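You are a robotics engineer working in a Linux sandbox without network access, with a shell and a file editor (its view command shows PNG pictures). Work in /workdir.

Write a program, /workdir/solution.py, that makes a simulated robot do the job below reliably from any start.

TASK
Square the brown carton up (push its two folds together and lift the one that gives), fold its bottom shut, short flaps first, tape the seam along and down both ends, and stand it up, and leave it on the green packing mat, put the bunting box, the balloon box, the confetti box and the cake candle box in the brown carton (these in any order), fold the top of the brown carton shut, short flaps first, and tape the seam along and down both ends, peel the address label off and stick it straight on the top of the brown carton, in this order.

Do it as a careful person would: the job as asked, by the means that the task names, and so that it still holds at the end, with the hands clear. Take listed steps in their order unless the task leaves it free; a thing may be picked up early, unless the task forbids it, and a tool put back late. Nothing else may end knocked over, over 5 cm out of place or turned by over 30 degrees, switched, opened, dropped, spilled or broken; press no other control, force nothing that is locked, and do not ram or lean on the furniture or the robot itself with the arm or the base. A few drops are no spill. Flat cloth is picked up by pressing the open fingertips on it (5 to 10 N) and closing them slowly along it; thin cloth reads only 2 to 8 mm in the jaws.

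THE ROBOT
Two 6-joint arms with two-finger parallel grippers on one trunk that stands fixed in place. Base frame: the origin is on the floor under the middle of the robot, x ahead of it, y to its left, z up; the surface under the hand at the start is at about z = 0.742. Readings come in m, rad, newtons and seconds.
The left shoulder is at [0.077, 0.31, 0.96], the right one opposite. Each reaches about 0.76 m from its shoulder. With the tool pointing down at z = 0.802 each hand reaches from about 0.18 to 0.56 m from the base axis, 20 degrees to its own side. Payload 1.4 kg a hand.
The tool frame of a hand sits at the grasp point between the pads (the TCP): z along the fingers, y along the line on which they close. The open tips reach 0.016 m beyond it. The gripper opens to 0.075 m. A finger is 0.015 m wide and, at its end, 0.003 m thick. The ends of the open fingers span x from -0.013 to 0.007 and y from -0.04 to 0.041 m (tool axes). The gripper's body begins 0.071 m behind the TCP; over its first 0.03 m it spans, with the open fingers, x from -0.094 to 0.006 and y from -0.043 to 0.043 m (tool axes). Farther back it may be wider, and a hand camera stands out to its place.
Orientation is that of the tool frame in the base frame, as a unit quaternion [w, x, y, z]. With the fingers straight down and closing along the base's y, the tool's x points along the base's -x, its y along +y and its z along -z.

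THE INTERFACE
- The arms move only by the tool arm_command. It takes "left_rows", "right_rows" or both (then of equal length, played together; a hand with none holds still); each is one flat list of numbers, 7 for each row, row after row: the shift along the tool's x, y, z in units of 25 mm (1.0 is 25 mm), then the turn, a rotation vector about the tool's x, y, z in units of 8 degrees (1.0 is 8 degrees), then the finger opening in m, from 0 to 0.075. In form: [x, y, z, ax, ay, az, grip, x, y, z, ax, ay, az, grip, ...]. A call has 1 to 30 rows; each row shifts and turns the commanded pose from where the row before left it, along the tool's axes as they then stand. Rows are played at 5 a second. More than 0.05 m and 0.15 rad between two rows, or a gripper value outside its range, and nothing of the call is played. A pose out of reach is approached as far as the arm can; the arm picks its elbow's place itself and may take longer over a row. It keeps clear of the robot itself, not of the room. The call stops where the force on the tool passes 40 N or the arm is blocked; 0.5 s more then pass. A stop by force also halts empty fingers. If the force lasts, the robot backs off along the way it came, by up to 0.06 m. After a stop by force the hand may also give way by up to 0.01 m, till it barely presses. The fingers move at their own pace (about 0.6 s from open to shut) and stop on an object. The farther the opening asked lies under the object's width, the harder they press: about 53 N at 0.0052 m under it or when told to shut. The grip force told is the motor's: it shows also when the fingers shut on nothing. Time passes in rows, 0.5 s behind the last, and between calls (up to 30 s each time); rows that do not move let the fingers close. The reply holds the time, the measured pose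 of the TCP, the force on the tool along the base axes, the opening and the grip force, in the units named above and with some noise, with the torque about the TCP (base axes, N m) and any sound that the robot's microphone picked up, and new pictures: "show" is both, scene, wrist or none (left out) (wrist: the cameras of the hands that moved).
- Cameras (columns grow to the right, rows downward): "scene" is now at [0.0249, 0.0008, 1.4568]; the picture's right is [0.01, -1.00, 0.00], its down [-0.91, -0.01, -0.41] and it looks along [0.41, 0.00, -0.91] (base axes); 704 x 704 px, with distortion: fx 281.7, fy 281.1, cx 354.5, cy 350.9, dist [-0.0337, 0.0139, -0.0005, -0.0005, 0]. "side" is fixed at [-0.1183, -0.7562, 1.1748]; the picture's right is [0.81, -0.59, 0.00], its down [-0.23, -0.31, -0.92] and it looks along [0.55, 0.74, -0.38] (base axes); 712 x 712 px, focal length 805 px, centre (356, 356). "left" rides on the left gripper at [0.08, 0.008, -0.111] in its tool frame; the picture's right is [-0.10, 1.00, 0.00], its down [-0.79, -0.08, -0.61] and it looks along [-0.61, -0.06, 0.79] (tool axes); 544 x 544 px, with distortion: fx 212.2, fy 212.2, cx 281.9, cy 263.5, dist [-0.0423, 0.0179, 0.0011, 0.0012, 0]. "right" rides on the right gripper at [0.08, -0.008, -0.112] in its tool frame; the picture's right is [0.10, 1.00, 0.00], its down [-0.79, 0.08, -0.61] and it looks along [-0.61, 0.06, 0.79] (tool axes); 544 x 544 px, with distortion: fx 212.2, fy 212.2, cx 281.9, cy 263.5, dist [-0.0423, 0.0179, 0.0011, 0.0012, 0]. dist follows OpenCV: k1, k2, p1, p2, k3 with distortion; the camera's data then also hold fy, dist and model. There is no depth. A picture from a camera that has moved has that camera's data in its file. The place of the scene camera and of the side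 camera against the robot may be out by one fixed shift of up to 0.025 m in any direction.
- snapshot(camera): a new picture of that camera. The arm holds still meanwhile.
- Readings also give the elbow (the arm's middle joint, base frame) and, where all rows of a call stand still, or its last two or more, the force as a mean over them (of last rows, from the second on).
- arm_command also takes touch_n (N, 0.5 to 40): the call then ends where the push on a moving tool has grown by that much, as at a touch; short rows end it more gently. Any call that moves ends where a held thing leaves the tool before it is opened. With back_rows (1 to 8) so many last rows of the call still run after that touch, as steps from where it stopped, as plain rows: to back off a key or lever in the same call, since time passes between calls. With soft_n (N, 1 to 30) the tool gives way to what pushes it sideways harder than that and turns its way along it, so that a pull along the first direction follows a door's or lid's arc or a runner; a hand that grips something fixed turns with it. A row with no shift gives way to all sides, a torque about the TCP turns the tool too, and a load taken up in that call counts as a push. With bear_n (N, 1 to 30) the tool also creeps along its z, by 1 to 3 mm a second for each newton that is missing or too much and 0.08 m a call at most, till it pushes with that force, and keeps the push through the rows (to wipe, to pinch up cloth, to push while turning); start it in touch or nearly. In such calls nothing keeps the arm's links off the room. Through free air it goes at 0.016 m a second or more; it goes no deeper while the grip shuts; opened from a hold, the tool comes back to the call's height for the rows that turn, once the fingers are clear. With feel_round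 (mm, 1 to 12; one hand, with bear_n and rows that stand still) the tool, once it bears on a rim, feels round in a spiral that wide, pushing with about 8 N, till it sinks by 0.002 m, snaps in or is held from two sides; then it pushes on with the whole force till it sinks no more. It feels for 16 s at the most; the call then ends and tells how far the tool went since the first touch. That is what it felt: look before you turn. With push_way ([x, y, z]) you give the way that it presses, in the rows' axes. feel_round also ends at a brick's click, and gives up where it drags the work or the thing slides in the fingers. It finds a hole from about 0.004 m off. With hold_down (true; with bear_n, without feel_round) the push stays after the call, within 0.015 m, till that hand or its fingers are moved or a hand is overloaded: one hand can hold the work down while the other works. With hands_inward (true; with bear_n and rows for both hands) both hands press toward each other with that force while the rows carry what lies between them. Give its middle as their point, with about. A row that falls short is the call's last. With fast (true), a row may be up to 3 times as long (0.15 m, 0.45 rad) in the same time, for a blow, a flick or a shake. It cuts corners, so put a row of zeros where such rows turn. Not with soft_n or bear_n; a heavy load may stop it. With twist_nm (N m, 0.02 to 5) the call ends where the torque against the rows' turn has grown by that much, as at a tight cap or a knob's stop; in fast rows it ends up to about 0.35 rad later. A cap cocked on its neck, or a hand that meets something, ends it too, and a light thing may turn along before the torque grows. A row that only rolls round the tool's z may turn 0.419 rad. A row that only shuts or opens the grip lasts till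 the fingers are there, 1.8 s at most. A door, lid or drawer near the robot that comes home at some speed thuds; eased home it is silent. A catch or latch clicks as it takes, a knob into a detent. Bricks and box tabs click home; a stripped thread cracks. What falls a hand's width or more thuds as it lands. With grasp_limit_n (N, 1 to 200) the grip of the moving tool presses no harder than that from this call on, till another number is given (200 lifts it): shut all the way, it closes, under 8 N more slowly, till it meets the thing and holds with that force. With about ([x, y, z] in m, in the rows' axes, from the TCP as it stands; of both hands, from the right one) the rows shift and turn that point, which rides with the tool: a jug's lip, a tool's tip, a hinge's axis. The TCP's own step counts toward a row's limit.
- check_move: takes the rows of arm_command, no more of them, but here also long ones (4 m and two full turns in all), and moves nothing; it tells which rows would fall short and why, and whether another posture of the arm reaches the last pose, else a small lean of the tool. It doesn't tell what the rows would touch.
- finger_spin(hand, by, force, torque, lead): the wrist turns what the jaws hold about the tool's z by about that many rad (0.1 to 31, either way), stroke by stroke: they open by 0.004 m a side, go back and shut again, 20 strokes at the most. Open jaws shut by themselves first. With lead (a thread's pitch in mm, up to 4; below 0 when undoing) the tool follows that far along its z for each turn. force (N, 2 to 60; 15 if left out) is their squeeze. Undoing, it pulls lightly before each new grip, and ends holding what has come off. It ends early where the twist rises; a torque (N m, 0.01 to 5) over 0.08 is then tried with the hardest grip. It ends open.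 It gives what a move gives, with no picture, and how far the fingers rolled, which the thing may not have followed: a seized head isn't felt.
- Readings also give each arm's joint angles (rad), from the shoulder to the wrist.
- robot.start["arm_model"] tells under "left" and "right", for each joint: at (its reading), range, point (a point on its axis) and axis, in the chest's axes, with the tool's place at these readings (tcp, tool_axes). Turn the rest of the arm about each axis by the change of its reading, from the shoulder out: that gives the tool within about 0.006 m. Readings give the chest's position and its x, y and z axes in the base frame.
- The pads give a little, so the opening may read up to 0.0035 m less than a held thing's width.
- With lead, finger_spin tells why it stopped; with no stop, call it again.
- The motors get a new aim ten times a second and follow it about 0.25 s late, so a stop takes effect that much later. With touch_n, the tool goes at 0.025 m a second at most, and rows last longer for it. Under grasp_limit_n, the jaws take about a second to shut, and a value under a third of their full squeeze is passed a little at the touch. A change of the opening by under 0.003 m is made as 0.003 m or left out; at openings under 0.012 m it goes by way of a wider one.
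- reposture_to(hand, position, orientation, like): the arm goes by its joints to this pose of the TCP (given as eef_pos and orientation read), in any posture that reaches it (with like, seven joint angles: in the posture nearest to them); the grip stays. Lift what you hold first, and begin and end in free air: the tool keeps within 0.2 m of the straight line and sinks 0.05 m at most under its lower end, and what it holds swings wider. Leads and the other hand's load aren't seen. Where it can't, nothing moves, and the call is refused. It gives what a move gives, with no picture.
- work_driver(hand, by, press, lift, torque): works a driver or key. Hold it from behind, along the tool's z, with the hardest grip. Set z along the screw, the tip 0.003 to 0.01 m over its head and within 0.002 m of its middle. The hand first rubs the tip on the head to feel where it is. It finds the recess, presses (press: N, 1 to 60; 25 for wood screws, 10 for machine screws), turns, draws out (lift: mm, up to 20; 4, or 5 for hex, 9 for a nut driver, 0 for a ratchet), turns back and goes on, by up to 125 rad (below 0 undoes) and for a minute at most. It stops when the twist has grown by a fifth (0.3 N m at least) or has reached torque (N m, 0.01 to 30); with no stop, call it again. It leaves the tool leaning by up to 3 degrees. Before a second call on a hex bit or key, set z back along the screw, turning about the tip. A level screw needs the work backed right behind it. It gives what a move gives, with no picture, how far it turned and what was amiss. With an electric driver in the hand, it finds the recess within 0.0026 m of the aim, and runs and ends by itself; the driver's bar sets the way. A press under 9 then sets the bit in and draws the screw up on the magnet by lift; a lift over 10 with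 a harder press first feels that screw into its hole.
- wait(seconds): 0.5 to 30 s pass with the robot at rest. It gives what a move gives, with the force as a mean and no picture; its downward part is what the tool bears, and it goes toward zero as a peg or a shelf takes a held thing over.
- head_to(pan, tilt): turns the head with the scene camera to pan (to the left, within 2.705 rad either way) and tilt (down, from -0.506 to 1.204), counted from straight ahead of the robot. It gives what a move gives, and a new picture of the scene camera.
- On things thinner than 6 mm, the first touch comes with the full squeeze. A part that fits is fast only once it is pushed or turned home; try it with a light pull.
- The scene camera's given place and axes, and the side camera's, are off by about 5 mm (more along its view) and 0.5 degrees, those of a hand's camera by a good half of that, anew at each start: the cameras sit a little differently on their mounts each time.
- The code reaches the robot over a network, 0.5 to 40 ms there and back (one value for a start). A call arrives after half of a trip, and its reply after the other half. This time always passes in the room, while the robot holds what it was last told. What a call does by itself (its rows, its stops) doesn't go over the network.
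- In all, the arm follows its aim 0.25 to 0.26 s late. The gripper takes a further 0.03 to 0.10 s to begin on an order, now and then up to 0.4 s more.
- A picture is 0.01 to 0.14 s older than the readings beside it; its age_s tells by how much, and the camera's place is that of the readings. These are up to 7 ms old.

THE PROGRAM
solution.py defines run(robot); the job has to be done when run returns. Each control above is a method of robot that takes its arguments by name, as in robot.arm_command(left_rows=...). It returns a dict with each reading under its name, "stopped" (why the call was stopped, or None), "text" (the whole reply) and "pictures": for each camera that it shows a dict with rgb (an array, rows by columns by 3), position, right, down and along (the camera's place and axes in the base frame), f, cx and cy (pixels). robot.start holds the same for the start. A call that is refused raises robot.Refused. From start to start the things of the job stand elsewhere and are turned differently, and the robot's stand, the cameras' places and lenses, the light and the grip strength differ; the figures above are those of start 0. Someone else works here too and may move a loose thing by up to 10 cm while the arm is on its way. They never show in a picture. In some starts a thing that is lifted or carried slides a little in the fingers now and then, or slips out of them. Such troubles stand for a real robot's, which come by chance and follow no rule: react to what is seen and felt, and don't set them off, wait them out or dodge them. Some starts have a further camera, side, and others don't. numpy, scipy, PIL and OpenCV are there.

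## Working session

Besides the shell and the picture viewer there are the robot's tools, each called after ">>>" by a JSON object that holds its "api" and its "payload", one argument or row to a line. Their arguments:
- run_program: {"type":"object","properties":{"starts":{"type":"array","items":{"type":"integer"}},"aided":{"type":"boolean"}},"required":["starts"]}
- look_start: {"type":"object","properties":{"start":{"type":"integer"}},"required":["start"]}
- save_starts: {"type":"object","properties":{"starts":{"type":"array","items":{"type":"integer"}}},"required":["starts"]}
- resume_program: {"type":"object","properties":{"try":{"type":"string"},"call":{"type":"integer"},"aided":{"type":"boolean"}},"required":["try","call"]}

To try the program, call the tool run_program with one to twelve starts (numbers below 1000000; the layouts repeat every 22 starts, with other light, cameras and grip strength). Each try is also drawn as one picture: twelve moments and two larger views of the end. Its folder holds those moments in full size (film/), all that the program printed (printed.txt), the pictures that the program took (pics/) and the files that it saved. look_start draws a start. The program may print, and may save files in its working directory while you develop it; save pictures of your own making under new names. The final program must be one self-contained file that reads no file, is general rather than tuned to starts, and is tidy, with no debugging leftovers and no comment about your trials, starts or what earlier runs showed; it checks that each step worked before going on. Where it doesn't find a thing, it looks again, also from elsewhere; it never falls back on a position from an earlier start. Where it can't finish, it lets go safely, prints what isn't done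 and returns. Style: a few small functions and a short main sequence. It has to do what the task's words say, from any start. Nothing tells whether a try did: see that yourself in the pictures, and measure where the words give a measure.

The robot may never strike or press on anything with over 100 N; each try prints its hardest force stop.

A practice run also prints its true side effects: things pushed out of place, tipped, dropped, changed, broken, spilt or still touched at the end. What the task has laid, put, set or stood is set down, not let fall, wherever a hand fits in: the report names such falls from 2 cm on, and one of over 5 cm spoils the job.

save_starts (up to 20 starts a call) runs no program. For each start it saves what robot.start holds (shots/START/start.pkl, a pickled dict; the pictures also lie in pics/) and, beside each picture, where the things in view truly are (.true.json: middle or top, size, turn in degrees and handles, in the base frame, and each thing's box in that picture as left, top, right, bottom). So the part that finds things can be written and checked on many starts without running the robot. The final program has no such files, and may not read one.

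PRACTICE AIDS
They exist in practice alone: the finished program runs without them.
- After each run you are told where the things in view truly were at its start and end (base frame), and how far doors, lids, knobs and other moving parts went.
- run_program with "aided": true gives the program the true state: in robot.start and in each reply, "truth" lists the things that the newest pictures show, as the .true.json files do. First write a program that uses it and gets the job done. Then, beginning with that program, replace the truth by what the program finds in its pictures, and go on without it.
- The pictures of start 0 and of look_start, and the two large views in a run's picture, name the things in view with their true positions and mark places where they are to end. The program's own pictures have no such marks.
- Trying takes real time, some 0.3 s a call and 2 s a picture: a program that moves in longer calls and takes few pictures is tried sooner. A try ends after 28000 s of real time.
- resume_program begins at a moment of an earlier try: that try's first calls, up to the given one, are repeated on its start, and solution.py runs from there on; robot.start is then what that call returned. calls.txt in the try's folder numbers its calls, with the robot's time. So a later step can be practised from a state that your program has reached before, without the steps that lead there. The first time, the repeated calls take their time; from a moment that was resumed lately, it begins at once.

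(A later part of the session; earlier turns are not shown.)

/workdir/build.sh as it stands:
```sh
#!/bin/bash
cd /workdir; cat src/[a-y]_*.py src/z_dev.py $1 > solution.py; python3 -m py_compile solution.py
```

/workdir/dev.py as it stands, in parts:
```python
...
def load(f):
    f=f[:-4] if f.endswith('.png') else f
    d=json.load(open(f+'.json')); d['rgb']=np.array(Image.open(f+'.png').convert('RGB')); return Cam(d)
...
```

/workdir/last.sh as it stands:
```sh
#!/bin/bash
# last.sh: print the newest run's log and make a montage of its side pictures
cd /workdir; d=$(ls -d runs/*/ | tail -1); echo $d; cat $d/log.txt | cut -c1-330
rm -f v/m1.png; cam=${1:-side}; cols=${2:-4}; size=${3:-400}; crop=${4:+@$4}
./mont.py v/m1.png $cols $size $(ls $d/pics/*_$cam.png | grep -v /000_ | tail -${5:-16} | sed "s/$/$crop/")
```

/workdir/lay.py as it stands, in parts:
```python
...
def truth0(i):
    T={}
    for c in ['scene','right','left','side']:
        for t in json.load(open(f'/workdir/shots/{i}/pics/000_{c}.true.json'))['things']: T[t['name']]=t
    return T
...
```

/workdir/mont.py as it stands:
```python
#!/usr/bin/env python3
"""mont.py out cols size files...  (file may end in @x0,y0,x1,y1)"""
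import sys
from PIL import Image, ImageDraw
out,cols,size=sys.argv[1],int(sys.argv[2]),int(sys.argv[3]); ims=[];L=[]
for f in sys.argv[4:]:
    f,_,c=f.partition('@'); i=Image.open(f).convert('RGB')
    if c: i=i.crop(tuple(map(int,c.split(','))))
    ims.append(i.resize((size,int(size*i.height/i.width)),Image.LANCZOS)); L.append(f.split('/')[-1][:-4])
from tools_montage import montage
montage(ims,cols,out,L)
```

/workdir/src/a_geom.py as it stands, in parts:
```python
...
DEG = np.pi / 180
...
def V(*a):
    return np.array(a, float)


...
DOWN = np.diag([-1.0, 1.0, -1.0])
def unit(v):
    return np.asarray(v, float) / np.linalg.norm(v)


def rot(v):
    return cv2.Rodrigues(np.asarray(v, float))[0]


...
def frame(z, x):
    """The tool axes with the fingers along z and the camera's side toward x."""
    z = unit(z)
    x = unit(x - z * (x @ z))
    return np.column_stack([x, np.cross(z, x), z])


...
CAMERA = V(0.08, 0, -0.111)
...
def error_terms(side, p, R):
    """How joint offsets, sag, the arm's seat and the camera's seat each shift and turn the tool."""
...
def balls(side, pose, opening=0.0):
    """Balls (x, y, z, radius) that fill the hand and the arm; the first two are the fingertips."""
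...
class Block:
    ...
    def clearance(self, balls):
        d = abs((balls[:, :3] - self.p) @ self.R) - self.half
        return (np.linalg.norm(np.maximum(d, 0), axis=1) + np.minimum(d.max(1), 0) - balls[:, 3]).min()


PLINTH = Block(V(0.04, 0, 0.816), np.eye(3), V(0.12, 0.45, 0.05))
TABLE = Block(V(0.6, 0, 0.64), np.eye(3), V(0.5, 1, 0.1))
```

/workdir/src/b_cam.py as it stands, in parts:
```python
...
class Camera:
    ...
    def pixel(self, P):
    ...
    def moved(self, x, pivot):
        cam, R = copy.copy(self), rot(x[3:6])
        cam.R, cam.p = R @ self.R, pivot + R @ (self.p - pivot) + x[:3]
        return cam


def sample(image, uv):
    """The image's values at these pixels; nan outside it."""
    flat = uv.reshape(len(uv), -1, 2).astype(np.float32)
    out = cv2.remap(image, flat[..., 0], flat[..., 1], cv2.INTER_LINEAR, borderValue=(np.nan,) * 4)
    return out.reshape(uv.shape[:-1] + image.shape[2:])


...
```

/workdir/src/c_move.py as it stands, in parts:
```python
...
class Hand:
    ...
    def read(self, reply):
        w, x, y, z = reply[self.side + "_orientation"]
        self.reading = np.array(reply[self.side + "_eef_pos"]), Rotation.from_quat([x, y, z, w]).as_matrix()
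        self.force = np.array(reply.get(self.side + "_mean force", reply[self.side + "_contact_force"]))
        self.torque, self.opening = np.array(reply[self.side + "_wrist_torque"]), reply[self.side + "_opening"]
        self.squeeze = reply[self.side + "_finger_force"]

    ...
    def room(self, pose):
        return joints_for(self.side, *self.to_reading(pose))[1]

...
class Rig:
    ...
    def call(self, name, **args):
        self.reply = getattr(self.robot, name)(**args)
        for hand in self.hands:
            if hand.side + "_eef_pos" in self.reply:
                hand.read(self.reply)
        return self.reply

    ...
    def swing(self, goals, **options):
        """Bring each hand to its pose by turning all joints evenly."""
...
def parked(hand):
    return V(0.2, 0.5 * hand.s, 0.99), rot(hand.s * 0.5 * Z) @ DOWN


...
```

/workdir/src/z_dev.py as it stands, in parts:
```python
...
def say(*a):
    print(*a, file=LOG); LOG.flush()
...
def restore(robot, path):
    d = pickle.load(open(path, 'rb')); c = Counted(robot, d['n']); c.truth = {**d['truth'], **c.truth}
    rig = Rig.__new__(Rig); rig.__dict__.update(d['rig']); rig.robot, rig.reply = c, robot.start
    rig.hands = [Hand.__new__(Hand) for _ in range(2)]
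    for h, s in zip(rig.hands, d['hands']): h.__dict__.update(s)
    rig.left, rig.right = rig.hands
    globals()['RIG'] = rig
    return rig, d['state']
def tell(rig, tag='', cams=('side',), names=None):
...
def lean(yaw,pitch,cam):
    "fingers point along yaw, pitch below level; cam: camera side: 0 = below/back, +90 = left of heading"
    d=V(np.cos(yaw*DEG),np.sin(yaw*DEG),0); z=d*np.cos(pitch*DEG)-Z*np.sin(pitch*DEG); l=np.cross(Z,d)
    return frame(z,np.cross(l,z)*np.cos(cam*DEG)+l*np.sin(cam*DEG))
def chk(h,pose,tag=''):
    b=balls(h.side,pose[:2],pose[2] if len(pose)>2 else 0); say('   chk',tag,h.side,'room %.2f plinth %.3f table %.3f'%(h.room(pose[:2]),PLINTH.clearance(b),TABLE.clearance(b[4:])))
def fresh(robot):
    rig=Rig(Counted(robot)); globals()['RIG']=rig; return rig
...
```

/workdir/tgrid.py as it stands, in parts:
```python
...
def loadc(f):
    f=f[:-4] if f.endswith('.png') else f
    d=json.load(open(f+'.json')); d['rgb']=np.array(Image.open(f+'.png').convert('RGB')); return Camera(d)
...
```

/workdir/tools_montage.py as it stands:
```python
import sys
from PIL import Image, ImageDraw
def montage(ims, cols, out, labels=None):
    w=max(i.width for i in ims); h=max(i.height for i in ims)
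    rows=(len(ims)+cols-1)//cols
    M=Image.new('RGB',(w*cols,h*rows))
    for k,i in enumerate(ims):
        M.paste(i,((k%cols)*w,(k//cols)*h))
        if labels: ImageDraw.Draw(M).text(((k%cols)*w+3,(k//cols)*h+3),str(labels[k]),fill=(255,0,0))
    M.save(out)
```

```bash
cd /workdir && cat runs/023_start18/log.txt | cut -c1-400; ls runs/023_start18/pics; cat tgrid.py | head -30
```

```text
   chk  right room 0.57 plinth 0.233 table 0.035
   chk  right room 0.40 plinth 0.247 table 0.135
[31] gripped L [0.203 0.501 0.992] [ 0. -0. -0.] R [ 0.516 -0.439  0.764] [ 0. -0.  2.] 
       back B=0, back wall=178, front B=0, left B=0, red tape gun [0.573, -0.388, 0.769] y30.0 t0, right B=-0
0.0218 51.6 {'name': 'red tape gun', 'centre': [0.573, -0.388, 0.769], 'size': [0.307, 0.125, 0.058], 'yaw': 30.0, 'tilt': 0, 'foot_top_z': [0.74, 0.798], 'handles': [[0.5, -0.449, 0.769]]}
[33] lifted L [0.203 0.501 0.992] [-0. -0. -0.] R [ 0.508 -0.44   0.856] [ 0.  0. -5.] 
       back B=0, front B=0, left B=0, red tape gun [0.565, -0.389, 0.855] y29.0 t3, right B=-0
0.0218 [ 0.15  0.13 -4.89] [-0.29  0.32 -0.01] {'name': 'red tape gun', 'centre': [0.565, -0.389, 0.855], 'size': [0.307, 0.125, 0.058], 'yaw': 29.0, 'tilt': 3, 'foot_top_z': [0.819, 0.892], 'handles': [[0.491, -0.45, 0.859]]} (array([ 0.508, -0.44 ,  0.856]), array([[-0.837, -0.48 ,  0.265],
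       [-0.455,  0.877,  0.153],
       [-0.305,  0.007, -0.952]]))
== checkpoint gun call 33
   chk  right room 0.77 plinth 0.162 table 0.172
[37] lying L [0.203 0.501 0.992] [ 1. -1. -1.] R [ 0.352 -0.126  0.895] [ 1.  1. -3.] 
       back B=0, back wall=178, front B=0, front T=0, left B=0, left T=0, left wall=2, red tape gun [0.374, -0.052, 0.895] y61.0 t3
[ 1.   1.1 -2.6] [-0.39  0.16  0.01] {'name': 'red tape gun', 'centre': [0.374, -0.052, 0.895], 'size': [0.307, 0.125, 0.058], 'yaw': 61.0, 'tilt': 3, 'foot_top_z': [0.858, 0.933], 'handles': [[0.343, -0.142, 0.9]]} (array([ 0.352, -0.126,  0.895]), array([[-0.478, -0.867,  0.141],
       [-0.826,  0.498,  0.265],
       [-0.3  ,  0.01 , -0.954]]))
   chk  left room 1.01 plinth 0.186 table 0.251
   chk  left room -0.06 plinth 0.103 table 0.034
   chk  right room 0.08 plinth 0.075 table 0.186
[44] up L [0.202 0.501 0.991] [-1.  1. -1.] R [ 0.359 -0.003  0.945] [ 1.  1. -3.] 
       back B=0, back wall=178, front B=0, front T=0, left B=0, left T=0, left wall=2, red tape gun [0.425, -0.045, 0.957] y-27.0 t85
[ 0.7  0.7 -3.3] [ 0.19  0.34 -0.01] {'name': 'red tape gun', 'centre': [0.425, -0.045, 0.957], 'size': [0.307, 0.125, 0.058], 'yaw': -27.0, 'tilt': 85, 'foot_top_z': [0.884, 1.031], 'handles': [[0.34, -0.004, 0.946]]} (array([ 0.359, -0.003,  0.945]), array([[-0.685,  0.098,  0.722],
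       [ 0.728,  0.044,  0.684],
       [ 0.036,  0.994, -0.101]]))
   chk  left room 0.57 plinth 0.287 table 0.200
   chk  left room -0.36 plinth 0.126 table 0.034
== checkpoint up call 47
039_right.json
039_right.png
042_right.json
042_right.png
044_side.json
044_side.png
045_scene.json
045_scene.png
046_right.json
046_right.png
048_left.json
048_left.png
052_side.json
052_side.png
053_scene.json
053_scene.png
054_right.json
054_right.png
056_left.json
056_left.png
import pickle,glob,sys,json,numpy as np,cv2
from PIL import Image,ImageDraw
exec(open('src/a_geom.py').read()); exec(open('src/b_cam.py').read())
from tools_montage import montage
def loadc(f):
    f=f[:-4] if f.endswith('.png') else f
    d=json.load(open(f+'.json')); d['rgb']=np.array(Image.open(f+'.png').convert('RGB')); return Camera(d)
if __name__=='__main__':
    out=pickle.load(open('runs/013_start7/poses.pkl','rb')); fs=sorted(glob.glob('runs/013_start7/pics/*_side.png'))[-len(out):]
    ims=[];L=[]
    for (n,(p,R),g),f in zip(out,fs):
        cam=loadc(f); d=R.T@unit(p-cam.p); ax=0 if abs(d[1])>abs(d[0]) else 1
        a=np.arange(-0.14,0.14,0.0005); b=np.arange(-0.26,0.04,0.0005)
        P=p+a[None,:,None]*R[:,ax]+b[:,None,None]*R[:,2]
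        im=np.nan_to_num(sample(cam.rgb.astype(np.float32),cam.pixel(P)))
        im=Image.fromarray((255*(im/255)**0.6).astype(np.uint8)); dr=ImageDraw.Draw(im)
        for x in range(-12,13,2):
            for z in range(-24,4,2):
                c=((x/100+0.14)/0.0005,(z/100+0.26)/0.0005); dr.ellipse([c[0]-1,c[1]-1,c[0]+1,c[1]+1],fill=(255,0,0) if x==0 or z==0 else (0,255,0))
        ims.append(im); L.append('%s g%.3f %s'%('xy'[ax],g,d.round(2)))
    montage(ims,3,'v/m1.png',L)
```

View /workdir/start0/pics/000_side.png

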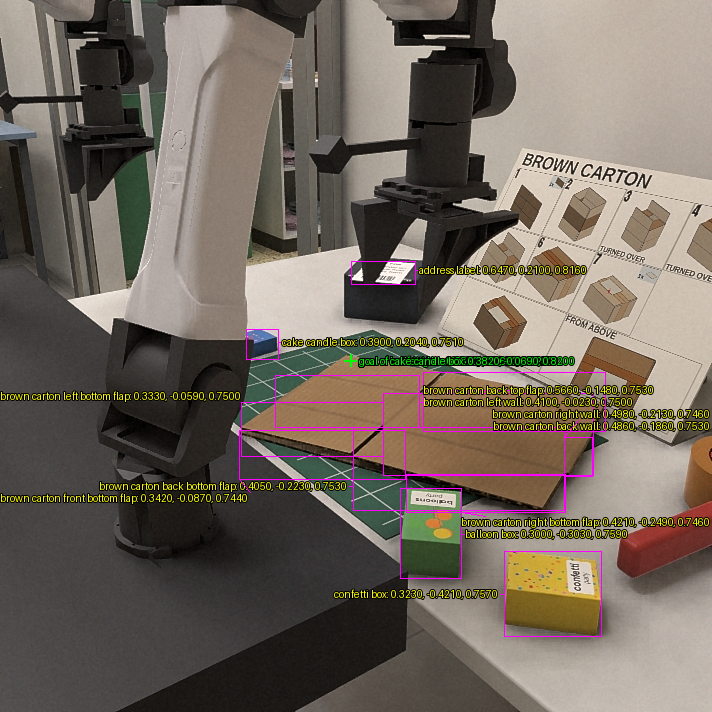

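```bash
cd /workdir && ./mont.py v/m1.png 2 700 runs/023_start18/pics/048_left.png runs/023_start18/pics/056_left.png runs/023_start18/pics/052_side.png runs/023_start18/pics/046_right.png
```

```text
(no output)
```

View /workdir/v/m1.png

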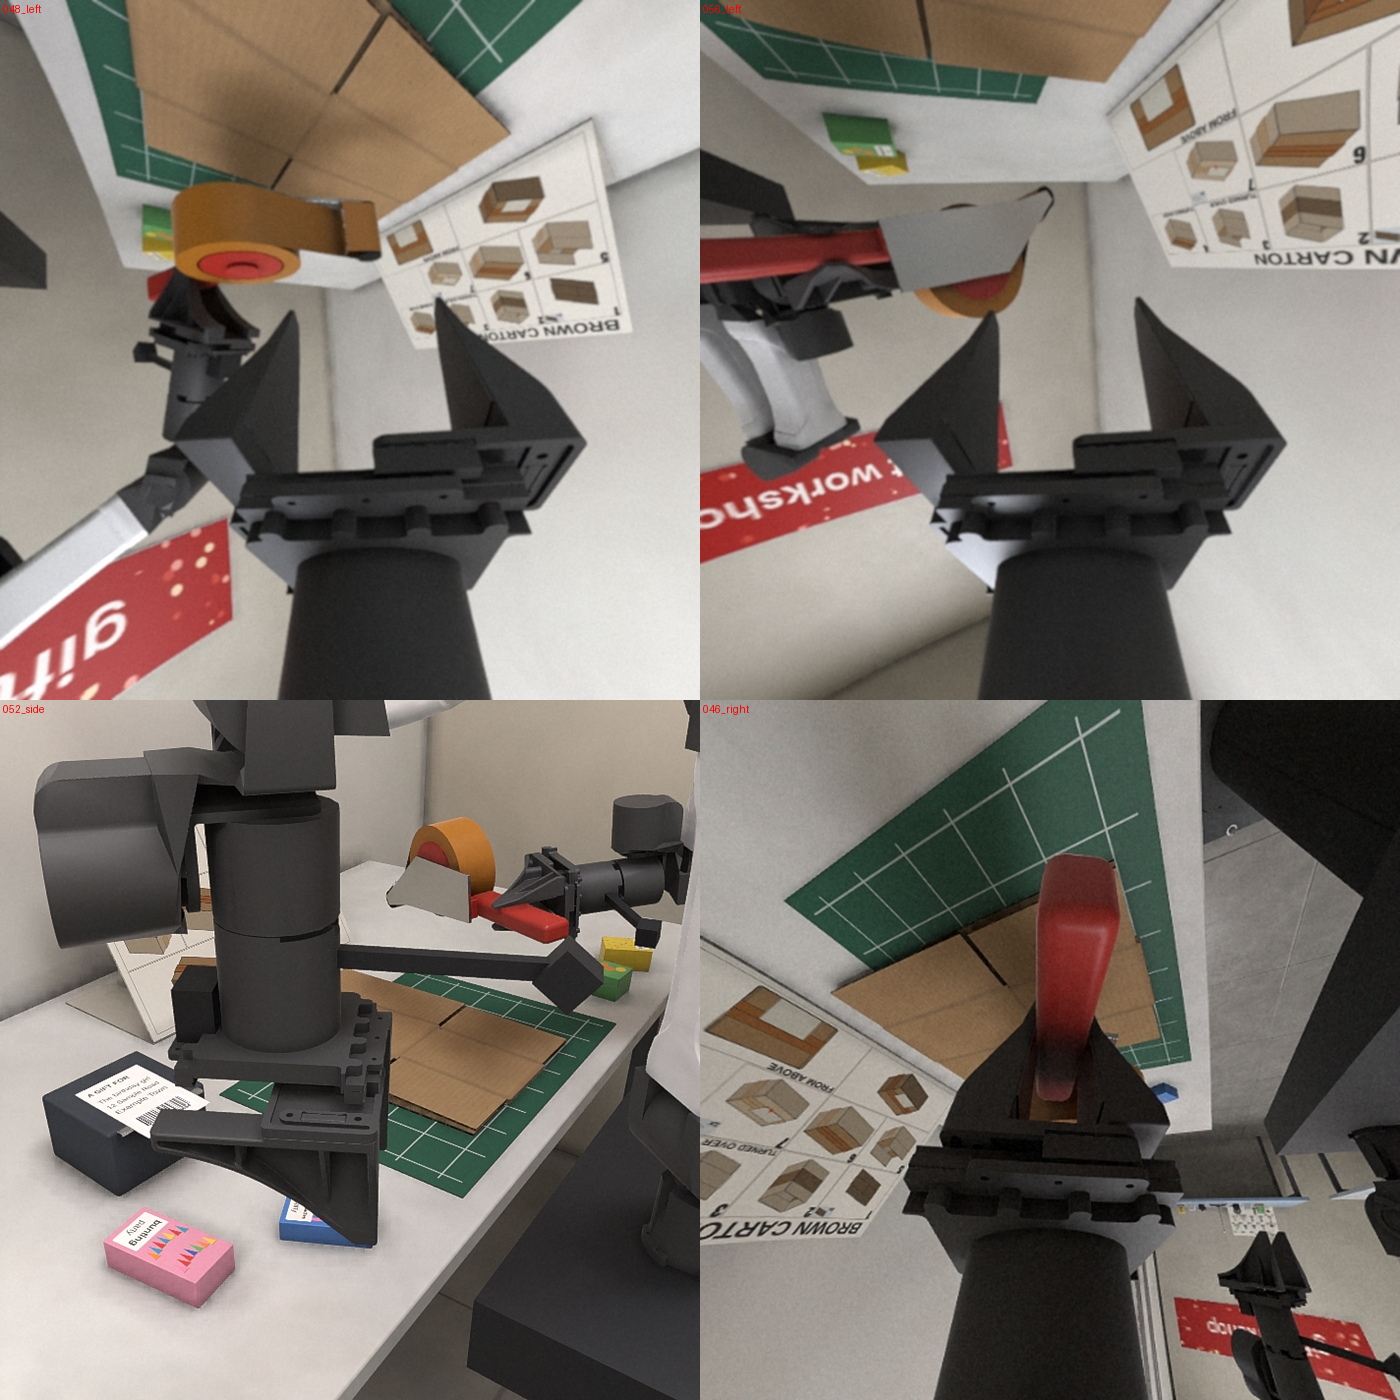

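```bash
cd /workdir && cat >> src/z_dev.py <<'EOF'
def campose(at, target, up):
    "tool pose that puts the hand camera at `at`, with `target` in the free upper part of the picture; `up`: where tool x points"
    d=unit(target-at); R=frame(d,up)@rot(Y*12*DEG); return at-R@CAMERA,R
EOF
cat > e8.py <<'EOF'
def experiment(robot):
    rig,st=restore(robot,'/workdir/runs/023_start18/cp_gun.pkl'); L,R=rig.hands; T=rig.robot.truth
    g=T['red tape gun']; a=g['yaw']*DEG; f=V(np.cos(a),np.sin(a),0); N=('red tape gun',)
    RR=lean(g['yaw'],70,0); G0=np.column_stack([f,np.cross(Z,f),Z]); K=G0.T@RR
    gun=lambda f,l: np.column_stack([unit(f),unit(l),np.cross(unit(f),unit(l))])@K
    out=[]
    for name,p,ff,ll,views in (('lying',V(0.34,-0.16,0.86),V(0.3,1,0),V(-1,0.3,0),[(V(0,0,0.13),V(-1,0,0)),(V(-0.02,0.09,0.08),V(0,-1,1))]),
                           ('belly',V(0.40,-0.14,0.92),V(0,1,0),-Z,[(V(0,0.0,0.13),V(-1,0,0)),(V(-0.02,0.09,0.09),V(0,-1,1)),(V(-0.1,0.05,0.06),V(-0.5,-0.3,-1)*-1)])):
        Rm=gun(ff,ll); chk(R,(p,Rm)); rig.swing({R:(p,Rm)}); tell(rig,name,('side','scene'),N); say(rig.robot.truth['red tape gun'])
        nose=p+unit(ff)*0.2-unit(ll)*0.015
        for d,up in views:
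            vw=campose(nose+d*1.15,nose,up); chk(L,vw); say(vw[0])
            if L.room(vw)>0:
                rig.swing({L:vw}); rig.call('snapshot',camera='left'); out.append((name,R.pose,L.reading,error_terms('left',*L.reading)@L.error,dict(rig.robot.truth['red tape gun'])))
        rig.swing({L:parked(L)})
    pickle.dump(out,open('out.pkl','wb'))
EOF
./build.sh e8.py && ./dry.py 18
```

```text
EXC
   chk  right room 0.88 plinth 0.145 table 0.132
{'name': 'red tape gun', 'centre': [0.565, -0.389, 0.855], 'size': [0.307, 0.125, 0.058], 'yaw': 29.0, 'tilt': 3, 'foot_top_z': [0.819, 0.892], 'handles': [[0.491, -0.45, 0.859]]}
   chk  left room -0.49 plinth 0.165 table 0.152
   chk  left room -0.02 plinth 0.158 table 0.030
   chk  right room -0.34 plinth 0.015 table 0.136
Traceback (most recent call last):
  File "solution.py", line 491, in run
    try: experiment(robot)
  File "solution.py", line 521, in experiment
    Rm=gun(ff,ll); chk(R,(p,Rm)); rig.swing({R:(p,Rm)}); tell(rig,name,('side','scene'),N); say(rig.robot.truth['red tape gun'])
  File "solution.py", line 392, in swing
    raise Failed(f"a pose of the {hand.side} hand is out of reach")
Failed: a pose of the right hand is out of reach
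```

```bash
cd /workdir && cat >> src/z_dev.py <<'EOF'
def merit(h,pose,blocks=()):
    b=balls(h.side,pose[:2],pose[2] if len(pose)>2 else 0)
    return min(h.room(pose[:2])*0.1,PLINTH.clearance(b),TABLE.clearance(b[4:]),*[k.clearance(b) for k in blocks])
def bestview(h,at,target,other=None):
    d=unit(target-at); e=unit(np.cross(d,V(0.3,0.2,1))); out=[]
    ob=balls(other.side,other.pose,other.opening) if other else None
    for a in np.arange(0,360,15)*DEG:
        for t in (0,12,24):
            R=frame(d,rot(d*a)@e)@rot(Y*t*DEG); pose=(at-R@CAMERA,R,0.075); m=merit(h,pose)
            if other:
                b=balls(h.side,pose[:2],0.075); m=min(m,(np.linalg.norm(b[:,None,:3]-ob[None,:,:3],axis=2)-b[:,None,3]-ob[None,:,3]).min())
            out.append((m,pose))
    m,pose=max(out,key=lambda o:o[0]); say('   view merit %.3f'%m,pose[0]); return pose if m>0.005 else None
EOF
cat > e8.py <<'EOF'
def experiment(robot):
    rig,st=restore(robot,'/workdir/runs/023_start18/cp_gun.pkl'); L,R=rig.hands; T=rig.robot.truth
    g=T['red tape gun']; a=g['yaw']*DEG; f=V(np.cos(a),np.sin(a),0); N=('red tape gun',)
    RR=lean(g['yaw'],70,0); G0=np.column_stack([f,np.cross(Z,f),Z]); K=G0.T@RR
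    gun=lambda f,l: np.column_stack([unit(f),unit(l),np.cross(unit(f),unit(l))])@K
    out=[]
    for name,p,ff,ll,views in (('lying',V(0.32,-0.12,0.84),V(0.3,1,0),V(-1,0.3,0),[V(0,0,0.15),V(0.02,0.10,0.1),V(0.1,0.03,0.1)]),
                           ('belly',V(0.44,-0.16,0.95),V(0,1,0),unit(V(-1,0,-1)),[V(0,0.0,0.15),V(-0.02,0.1,0.1),V(0.08,0.05,0.12)])):
        Rm=gun(ff,ll); chk(R,(p,Rm)); rig.swing({R:(p,Rm)}); tell(rig,name,('side','scene'),N); say(rig.robot.truth['red tape gun'])
        nose=p+unit(ff)*0.2-unit(ll)*0.015
        for d in views:
            vw=bestview(L,nose+d,nose,R)
            if vw:
                rig.swing({L:vw}); rig.call('snapshot',camera='left'); out.append((name,R.pose,L.reading,error_terms('left',*L.reading)@L.error,dict(rig.robot.truth['red tape gun'])))
        rig.swing({L:parked(L)})
    pickle.dump(out,open('out.pkl','wb'))
EOF
./build.sh e8.py && ./dry.py 18
```

```text
   chk  right room 0.91 plinth 0.118 table 0.112
{'name': 'red tape gun', 'centre': [0.565, -0.389, 0.855], 'size': [0.307, 0.125, 0.058], 'yaw': 29.0, 'tilt': 3, 'foot_top_z': [0.819, 0.892], 'handles': [[0.491, -0.45, 0.859]]}
   view merit 0.054 [0.404 0.092 0.856]
   view merit 0.072 [0.379 0.036 0.919]
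   view merit 0.003 [0.39  0.096 0.848]
   chk  right room 0.78 plinth 0.217 table 0.213
{'name': 'red tape gun', 'centre': [0.565, -0.389, 0.855], 'size': [0.307, 0.125, 0.058], 'yaw': 29.0, 'tilt': 3, 'foot_top_z': [0.819, 0.892], 'handles': [[0.491, -0.45, 0.859]]}
   view merit 0.018 [0.456 0.067 0.977]
   view merit 0.073 [0.414 0.007 1.032]
   view merit -0.005 [0.452 0.072 0.97 ]
```

```bash
cd /workdir && sed -i 's/for t in (0,12,24):/for t in (-5,0,5):/' src/z_dev.py && sed -i 's/def bestview(h,at,target,other=None):/def bestview(h,at,target,other=None,blocks=()):/; s/pose=(at-R@CAMERA,R,0.075); m=merit(h,pose)/pose=(at-R@CAMERA,R,0.075); m=merit(h,pose,blocks)/' src/z_dev.py && sed -i 's/vw=bestview(L,nose+d,nose,R)/vw=bestview(L,nose+d,nose,R,[Block(p+unit(ff)*0.08+unit(ll)*0.03,Rm@K.T,V(0.16,0.07,0.035))])/' e8.py && ./build.sh e8.py && ./dry.py 18
```

```text
   chk  right room 0.91 plinth 0.118 table 0.112
{'name': 'red tape gun', 'centre': [0.565, -0.389, 0.855], 'size': [0.307, 0.125, 0.058], 'yaw': 29.0, 'tilt': 3, 'foot_top_z': [0.819, 0.892], 'handles': [[0.491, -0.45, 0.859]]}
   view merit 0.042 [0.431 0.147 0.886]
   view merit 0.050 [0.424 0.032 0.925]
   view merit -0.018 [0.377 0.133 0.874]
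   chk  right room 0.78 plinth 0.217 table 0.213
{'name': 'red tape gun', 'centre': [0.565, -0.389, 0.855], 'size': [0.307, 0.125, 0.058], 'yaw': 29.0, 'tilt': 3, 'foot_top_z': [0.819, 0.892], 'handles': [[0.491, -0.45, 0.859]]}
   view merit 0.006 [0.446 0.11  0.993]
   view merit 0.050 [0.432 0.004 1.049]
   view merit -0.044 [0.422 0.103 0.998]
```

>>> {"api": "resume_program", "payload": {
  "try": "023_start18",
  "call": 33,
  "aided": true
}}

```text
start 18: the program ran to its end; ended at 83 s after 16 calls; force stops 0; side effects: post gun is still touched; picture: runs/024_start18/film.png
truly, at the start (base frame, m): brown carton middle [0.413, -0.004, 0.744], turned -1.0 degrees; green packing mat top [0.435, 0.0, 0.742], turned -90.0 degrees; bunting box middle [0.44, 0.447, 0.755], turned 96.0 degrees; brown carton inside top [0.413, -0.049, 0.82], turned -1.0 degrees; balloon box middle [0.337, -0.312, 0.758], turned 85.0 degrees; confetti box middle [0.334, -0.422, 0.757], turned -65.0 degrees; cake candle box middle [0.357, 0.327, 0.751], turned 117.0 degrees; address label middle [0.569, 0.35, 0.816], turned -94.0 degrees; brown carton left bottom flap middle [0.382, -0.088, 0.75], turned to 0.0 degrees (shut 90.0, open 0.0); brown carton front bottom flap middle [0.412, -0.093, 0.744], turned to 0.0 degrees (shut 90.0, open 0.0); brown carton left wall middle [0.383, -0.004, 0.75], turned to 2.0 degrees (shut 90.0, open 0.0); brown carton left top flap middle [0.384, 0.081, 0.75], turned to 0.0 degrees (shut 90.0, open 0.0); brown carton front top flap middle [0.415, 0.085, 0.744], turned to 0.0 degrees (shut 90.0, open 0.0); brown carton back bottom flap middle [0.562, -0.095, 0.753], turned to 0.0 degrees (shut 90.0, open 0.0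); brown carton back wall middle [0.563, -0.006, 0.753], turned to 178.0 degrees (shut 90.0, open 0.0); red tape gun middle [0.573, -0.387, 0.769], turned 29.0 degrees
truly, at the end (base frame, m): brown carton middle [0.413, -0.004, 0.744], turned -1.0 degrees; green packing mat top [0.435, 0.0, 0.742], turned -90.0 degrees; bunting box middle [0.44, 0.447, 0.755], turned 96.0 degrees; brown carton inside top [0.413, -0.049, 0.82], turned -1.0 degrees; balloon box middle [0.337, -0.312, 0.758], turned 85.0 degrees; confetti box middle [0.334, -0.422, 0.757], turned -65.0 degrees; cake candle box middle [0.357, 0.327, 0.751], turned 117.0 degrees; address label middle [0.569, 0.35, 0.816], turned -94.0 degrees; red tape gun middle [0.412, -0.09, 0.923], turned 90.0 degrees; brown carton front bottom flap middle [0.412, -0.093, 0.744], turned to 0.0 degrees (shut 90.0, open 0.0); brown carton left bottom flap middle [0.382, -0.088, 0.75], turned to 0.0 degrees (shut 90.0, open 0.0); brown carton back bottom flap middle [0.562, -0.095, 0.753], turned to 0.0 degrees (shut 90.0, open 0.0); brown carton left wall middle [0.383, -0.004, 0.75], turned to 2.0 degrees (shut 90.0, open 0.0); brown carton back wall middle [0.563, -0.006, 0.753], turned to 178.0 degrees (shut 90.0, open 0.0); brown carton left top flap middle [0.384, 0.081, 0.75], turned to 0.0 degrees (shut 90.0, open 0.0); brown carton front top flap middle [0.415, 0.085, 0.744], turned to 0.0 degrees (shut 90.0, open 0.0)
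truly, parts that move: brown carton left bottom flap turns from 90 (shut) to 0 (open) degrees: 0 at the start, 0 to 0 on the way, 0 at the end; brown carton front bottom flap turns from 90 (shut) to 0 (open) degrees: 0 at the start, 0 to 0 on the way, 0 at the end; brown carton left wall turns from 90 (shut) to 0 (open) degrees: 2 at the start, 2 to 2 on the way, 2 at the end; brown carton left top flap turns from 90 (shut) to 0 (open) degrees: 0 at the start, 0 to 0 on the way, 0 at the end; brown carton front top flap turns from 90 (shut) to 0 (open) degrees: 0 at the start, 0 to 0 on the way, 0 at the end; brown carton back bottom flap turns from 90 (shut) to 0 (open) degrees: 0 at the start, 0 to 0 on the way, 0 at the end; brown carton back wall turns from 90 (shut) to 0 (open) degrees: 178 at the start, 178 to 178 on the way, 178 at the end; brown carton right bottom flap turns from 90 (shut) to 0 (open) degrees: -0 at the start, -0 to -0 on the way, -0 at the end
```

```bash
cd /workdir && ./last.sh left 2 700 50,0,500,330
```

```text
runs/024_start18/
   chk  right room 0.91 plinth 0.118 table 0.112
[36] lying L [0.203 0.501 0.992] [-0. -0. -1.] R [ 0.313 -0.127  0.836] [ 2.  0. -4.] 
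       back B=0, back wall=178, front B=0, front T=0, left B=0, left T=0, left wall=2, red tape gun [0.317, -0.05, 0.837] y74.0 t3
{'name': 'red tape gun', 'centre': [0.317, -0.05, 0.837], 'size': [0.307, 0.125, 0.058], 'yaw': 74.0, 'tilt': 3, 'foot_top_z': [0.8, 0.874], 'handles': [[0.308, -0.144, 0.842]]}
   view merit 0.042 [0.431 0.147 0.886]
   view merit 0.050 [0.424 0.032 0.925]
   view merit -0.018 [0.377 0.133 0.874]
   chk  right room 0.78 plinth 0.217 table 0.213
[44] belly L [0.203 0.499 0.985] [-0. -0. -0.] R [ 0.431 -0.166  0.936] [ 1.  0. -4.] 
       back B=0, back wall=178, front B=0, left B=0, left T=0, left wall=2, red tape gun [0.412, -0.089, 0.923] y90.0 t42, right B=-0
{'name': 'red tape gun', 'centre': [0.412, -0.089, 0.923], 'size': [0.307, 0.125, 0.058], 'yaw': 90.0, 'tilt': 42, 'foot_top_z': [0.852, 0.995], 'handles': [[0.426, -0.182, 0.94]]}
   view merit 0.006 [0.446 0.11  0.993]
   view merit 0.050 [0.432 0.004 1.049]
   view merit -0.044 [0.422 0.103 0.998]
```

View /workdir/v/m1.png

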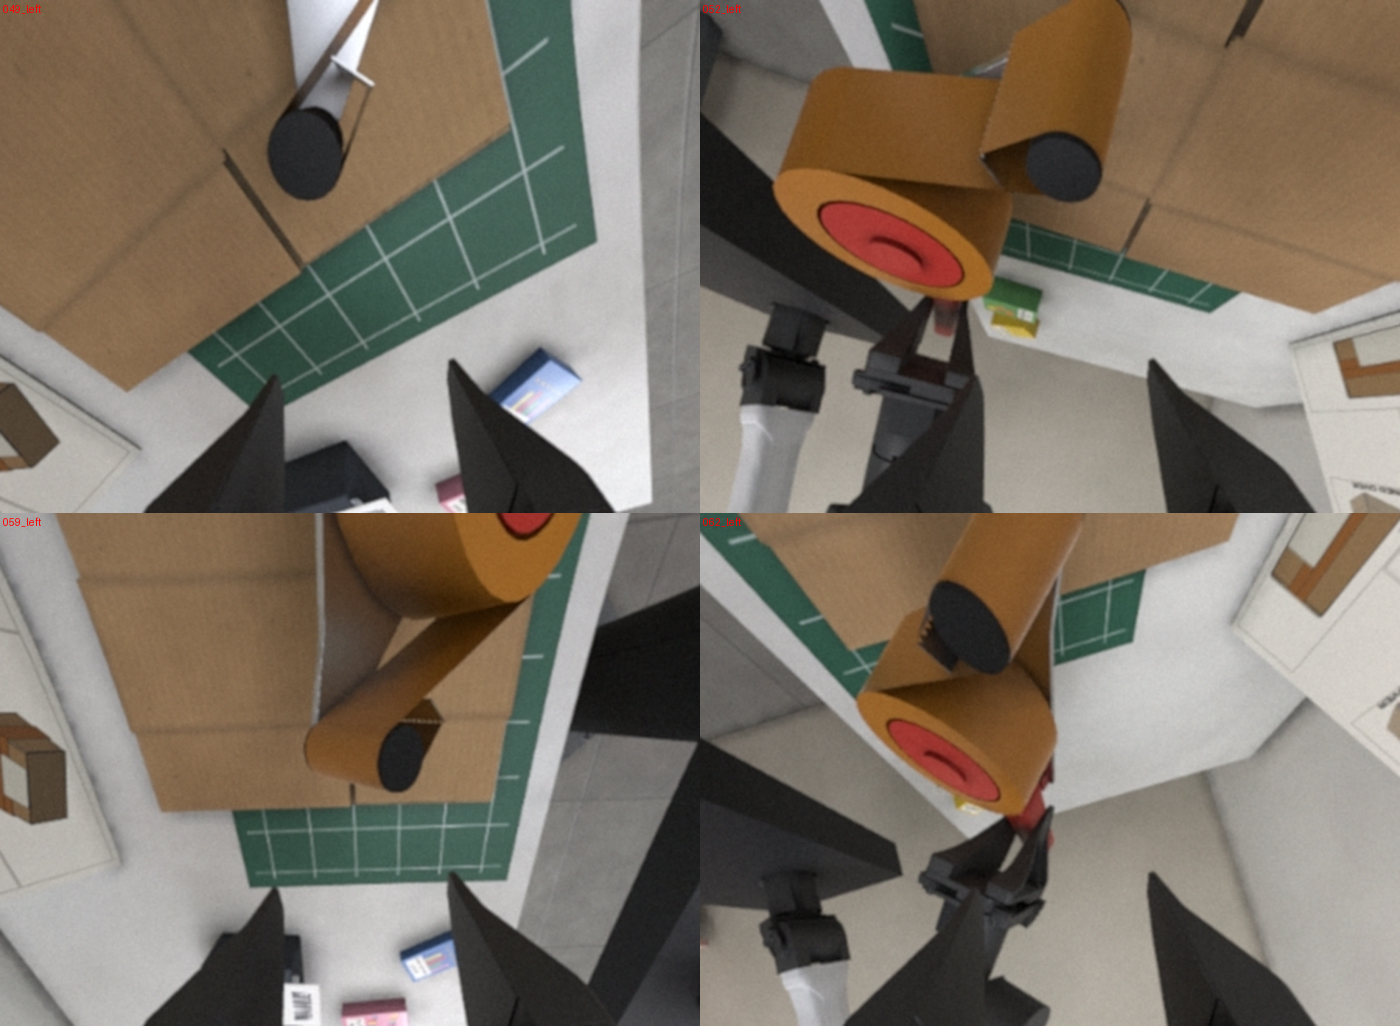

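```bash
cd /workdir && cat > g1.py <<'EOF'
from tgrid import *
out=pickle.load(open('runs/024_start18/out.pkl','rb')); fs=sorted(glob.glob('runs/024_start18/pics/*_left.png'))[-len(out):]
ims=[];L=[]
def ortho(cam,c,G,z,a=np.arange(-0.17,0.17,0.0004),b=np.arange(0.08,-0.08,-0.0004)):
    P=c+a[None,:,None]*G[:,0]+b[:,None,None]*G[:,1]+z*G[:,2]
    im=np.nan_to_num(sample(cam.rgb.astype(np.float32),cam.pixel(P)))
    im=Image.fromarray((255*(im/255)**0.8).astype(np.uint8)); dr=ImageDraw.Draw(im)
    for x in range(-16,17):
        for y in range(-7,8):
            p=((x/100-a[0])/0.0004,(b[0]-y/100)/0.0004); dr.ellipse([p[0]-1,p[1]-1,p[0]+1,p[1]+1],fill=(255,0,0) if x%5==0 or y==0 else (0,255,0))
    return im
name,Rp,Lr,e,g=out[0]; cam=loadc(fs[0]).moved(e,Lr[0]); a=g['yaw']*DEG; G=rot(Z*a)@rot(Y*3*DEG)
print(G.T@(cam.p-g['centre']))
ims.append(ortho(cam,V(*g['centre']),G,0.024)); L.append('wrist top')
for s in (18,7,3):
    cam=loadc('shots/%d/pics/000_scene'%s); T={t['name']:t for t in json.load(open('shots/%d/pics/000_scene.true.json'%s))} if 0 else None
    import lay
    g=lay.truth0(s)['red tape gun']; G=rot(Z*g['yaw']*DEG)
    for c in ('right',):
        cam=loadc('shots/%d/pics/000_%s'%(s,c)); ims.append(ortho(cam,V(*g['centre']),G,0.024)); L.append(c)
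montage(ims,2,'v/m1.png',L)
EOF
head -20 lay.py; ls shots/18/pics; python3 g1.py
```

```text
import json,numpy as np,sys
from PIL import Image,ImageDraw
def truth0(i):
    T={}
    for c in ['scene','right','left','side']:
        for t in json.load(open(f'/workdir/shots/{i}/pics/000_{c}.true.json'))['things']: T[t['name']]=t
    return T
if __name__=='__main__':
    W,H=330,200; S=260; im=Image.new('RGB',(W*5,H*5),'white'); d=ImageDraw.Draw(im)
    for i in range(22):
        T=truth0(i); ox,oy=(i%5)*W+W/2,(i//5)*H+H+0.12*S
        px=lambda p:(ox-p[1]*S,oy-p[0]*S)
        def rect(c,a,sx,sy,col,off=0,fill=None):
            u=np.array([np.cos(np.radians(a)),np.sin(np.radians(a))]); v=np.array([-u[1],u[0]]); c=np.array(c[:2])+off*u
            d.polygon([px(c+u*sx/2*a+v*sy/2*b) for a,b in((1,1),(1,-1),(-1,-1),(-1,1))],outline=col,fill=fill)
        m=T['green packing mat']['top']; rect(m,0,.32,.44,'green'); d.line([px((0.16,-.45)),px((0.16,.45))],fill='black'); d.line([px((m[0]-0.2,-.6)),px((m[0]-.2,.6))],fill='grey')
        c=T['brown carton']; rect(c['centre'],c['yaw'],.36,.253,'brown',0.075); rect(c['centre'],c['yaw'],.15,.1,'brown',-0.03)
        for n,col in(('bunting box','magenta'),('balloon box','lime'),('confetti box','gold'),('cake candle box','blue'),('label feeder','black'),('address label','grey')):
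            if n in T: t=T[n]; rect(t['centre'],t['yaw'],t['size'][0],t['size'][1],col,fill=col if 'box' in n else None)
        if 'red tape gun' in T: t=T['red tape gun']; rect(t['centre'],t['yaw'],t['size'][0],t['size'][1],'red')
000_left.json
000_left.png
000_left.true.json
000_right.json
000_right.png
000_right.true.json
000_scene.json
000_scene.png
000_scene.true.json
000_side.json
000_side.png
000_side.true.json
[ 0.12891293 -0.03466192  0.16065753]Traceback (most recent call last):
  File "/workdir/g1.py", line 18, in <module>
    g=lay.truth0(s)['red tape gun']; G=rot(Z*g['yaw']*DEG)
      ~~~~~~~~~~~~~^^^^^^^^^^^^^^^^
KeyError: 'red tape gun'
```

View /workdir/v/m1.png

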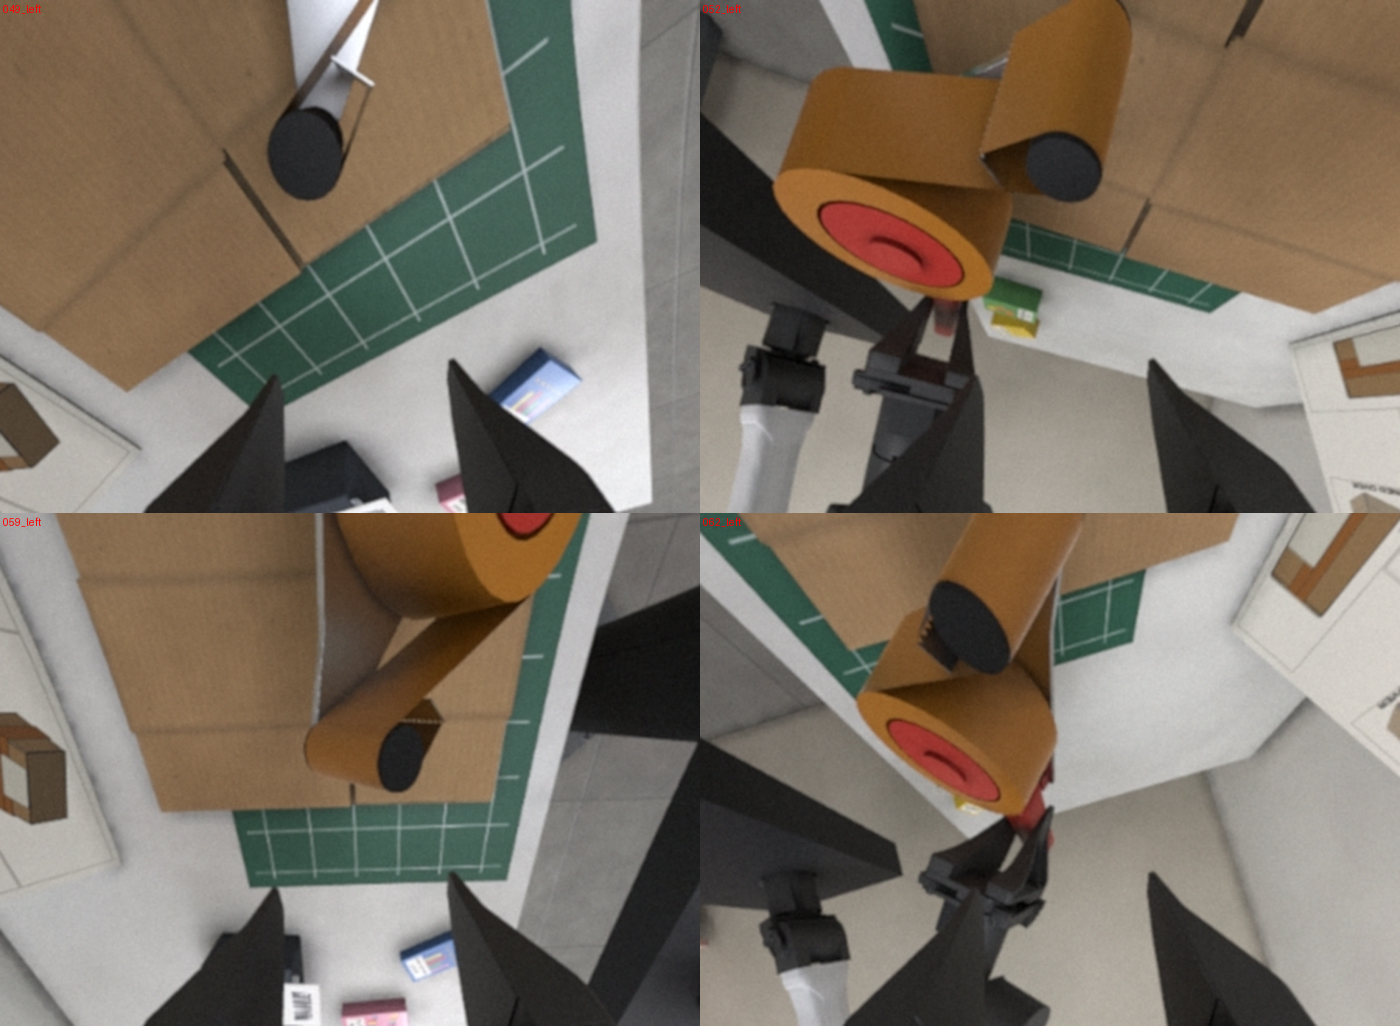

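```bash
cd /workdir && python3 - <<'EOF'
s=open('g1.py').read()
i=s.index('for s in (18,7,3)')
s=s[:i]+'''import lay
for s in range(26):
    g=lay.truth0(s).get('red tape gun')
    if not g: continue
    G=rot(Z*g['yaw']*DEG); print(s,g['centre'],g['yaw'])
    if len(ims)<6:
        for c in ('right','scene'):
            cam=loadc('shots/%d/pics/000_%s'%(s,c)); ims.append(ortho(cam,V(*g['centre']),G,0.024)); L.append(c)
montage(ims[:6],2,'v/m1.png',L)
'''
open('g1.py','w').write(s)
EOF
python3 g1.py
```

```text
[ 0.12891293 -0.03466192  0.16065753]
18 [0.573, -0.387, 0.769] 29.0
```

View /workdir/v/m1.png

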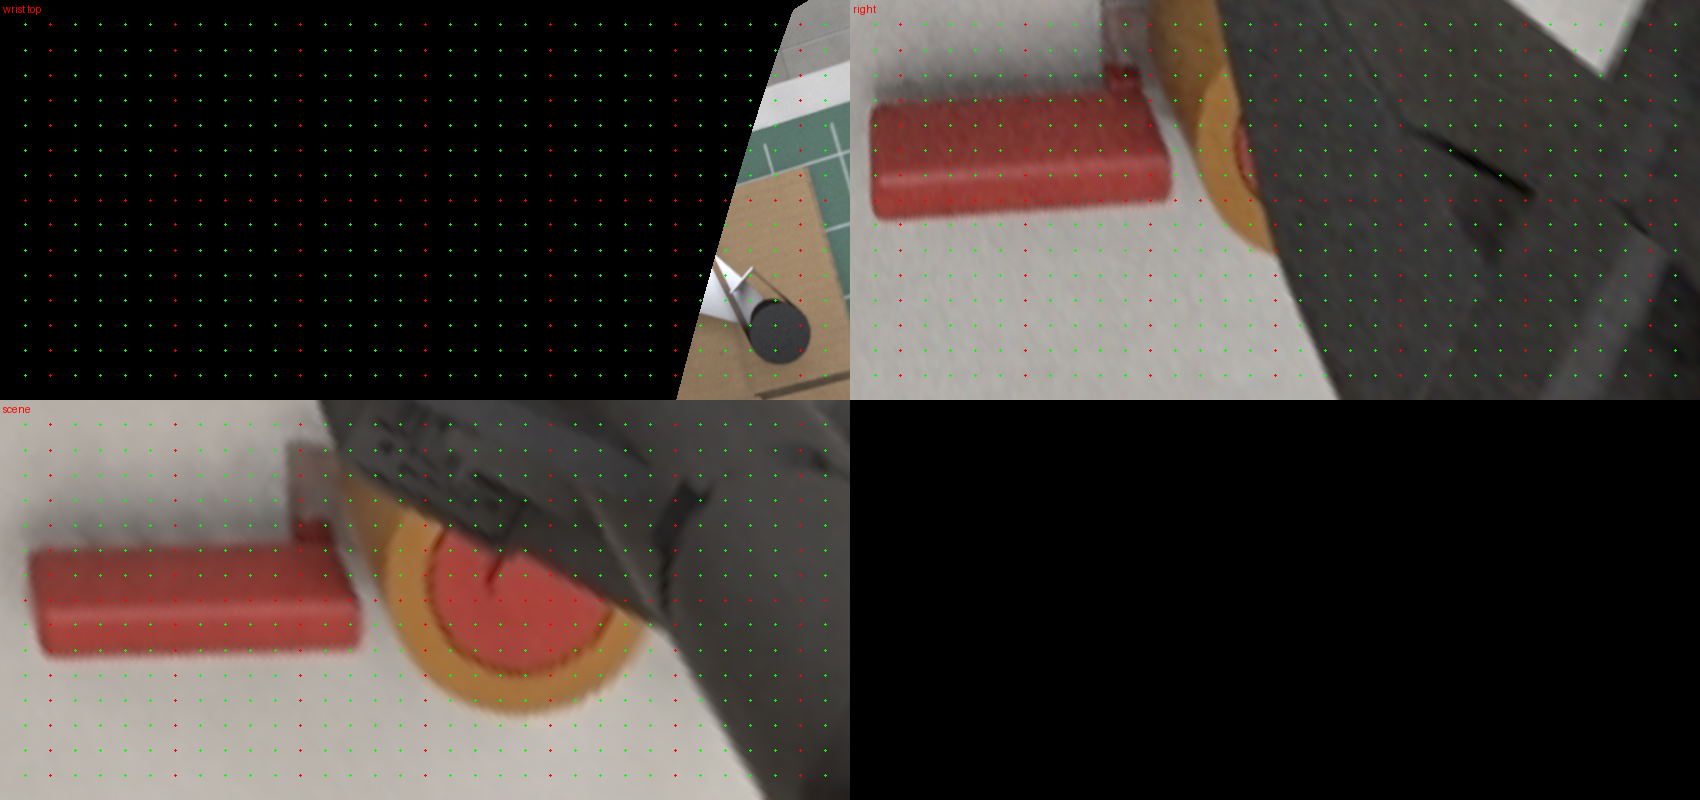

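```bash
cd /workdir && cat > e9.py <<'EOF'
def experiment(robot):
    rig=fresh(robot); L,R=rig.hands
    rig.swing({h:(V(0.16,0.56*h.s,1.0),rot(h.s*0.9*Z)@DOWN) for h in rig.hands})
    r=rig.call('snapshot',camera='scene'); shots=[r['pictures']['scene']]
    r=rig.call('head_to',pan=0.0,tilt=0.95); shots.append(r['pictures']['scene'])
    pickle.dump(dict(truth=rig.robot.truth,shots=shots),open('survey.pkl','wb'))
EOF
./build.sh e9.py && ./dry.py 18
```

```text
(no output)
```

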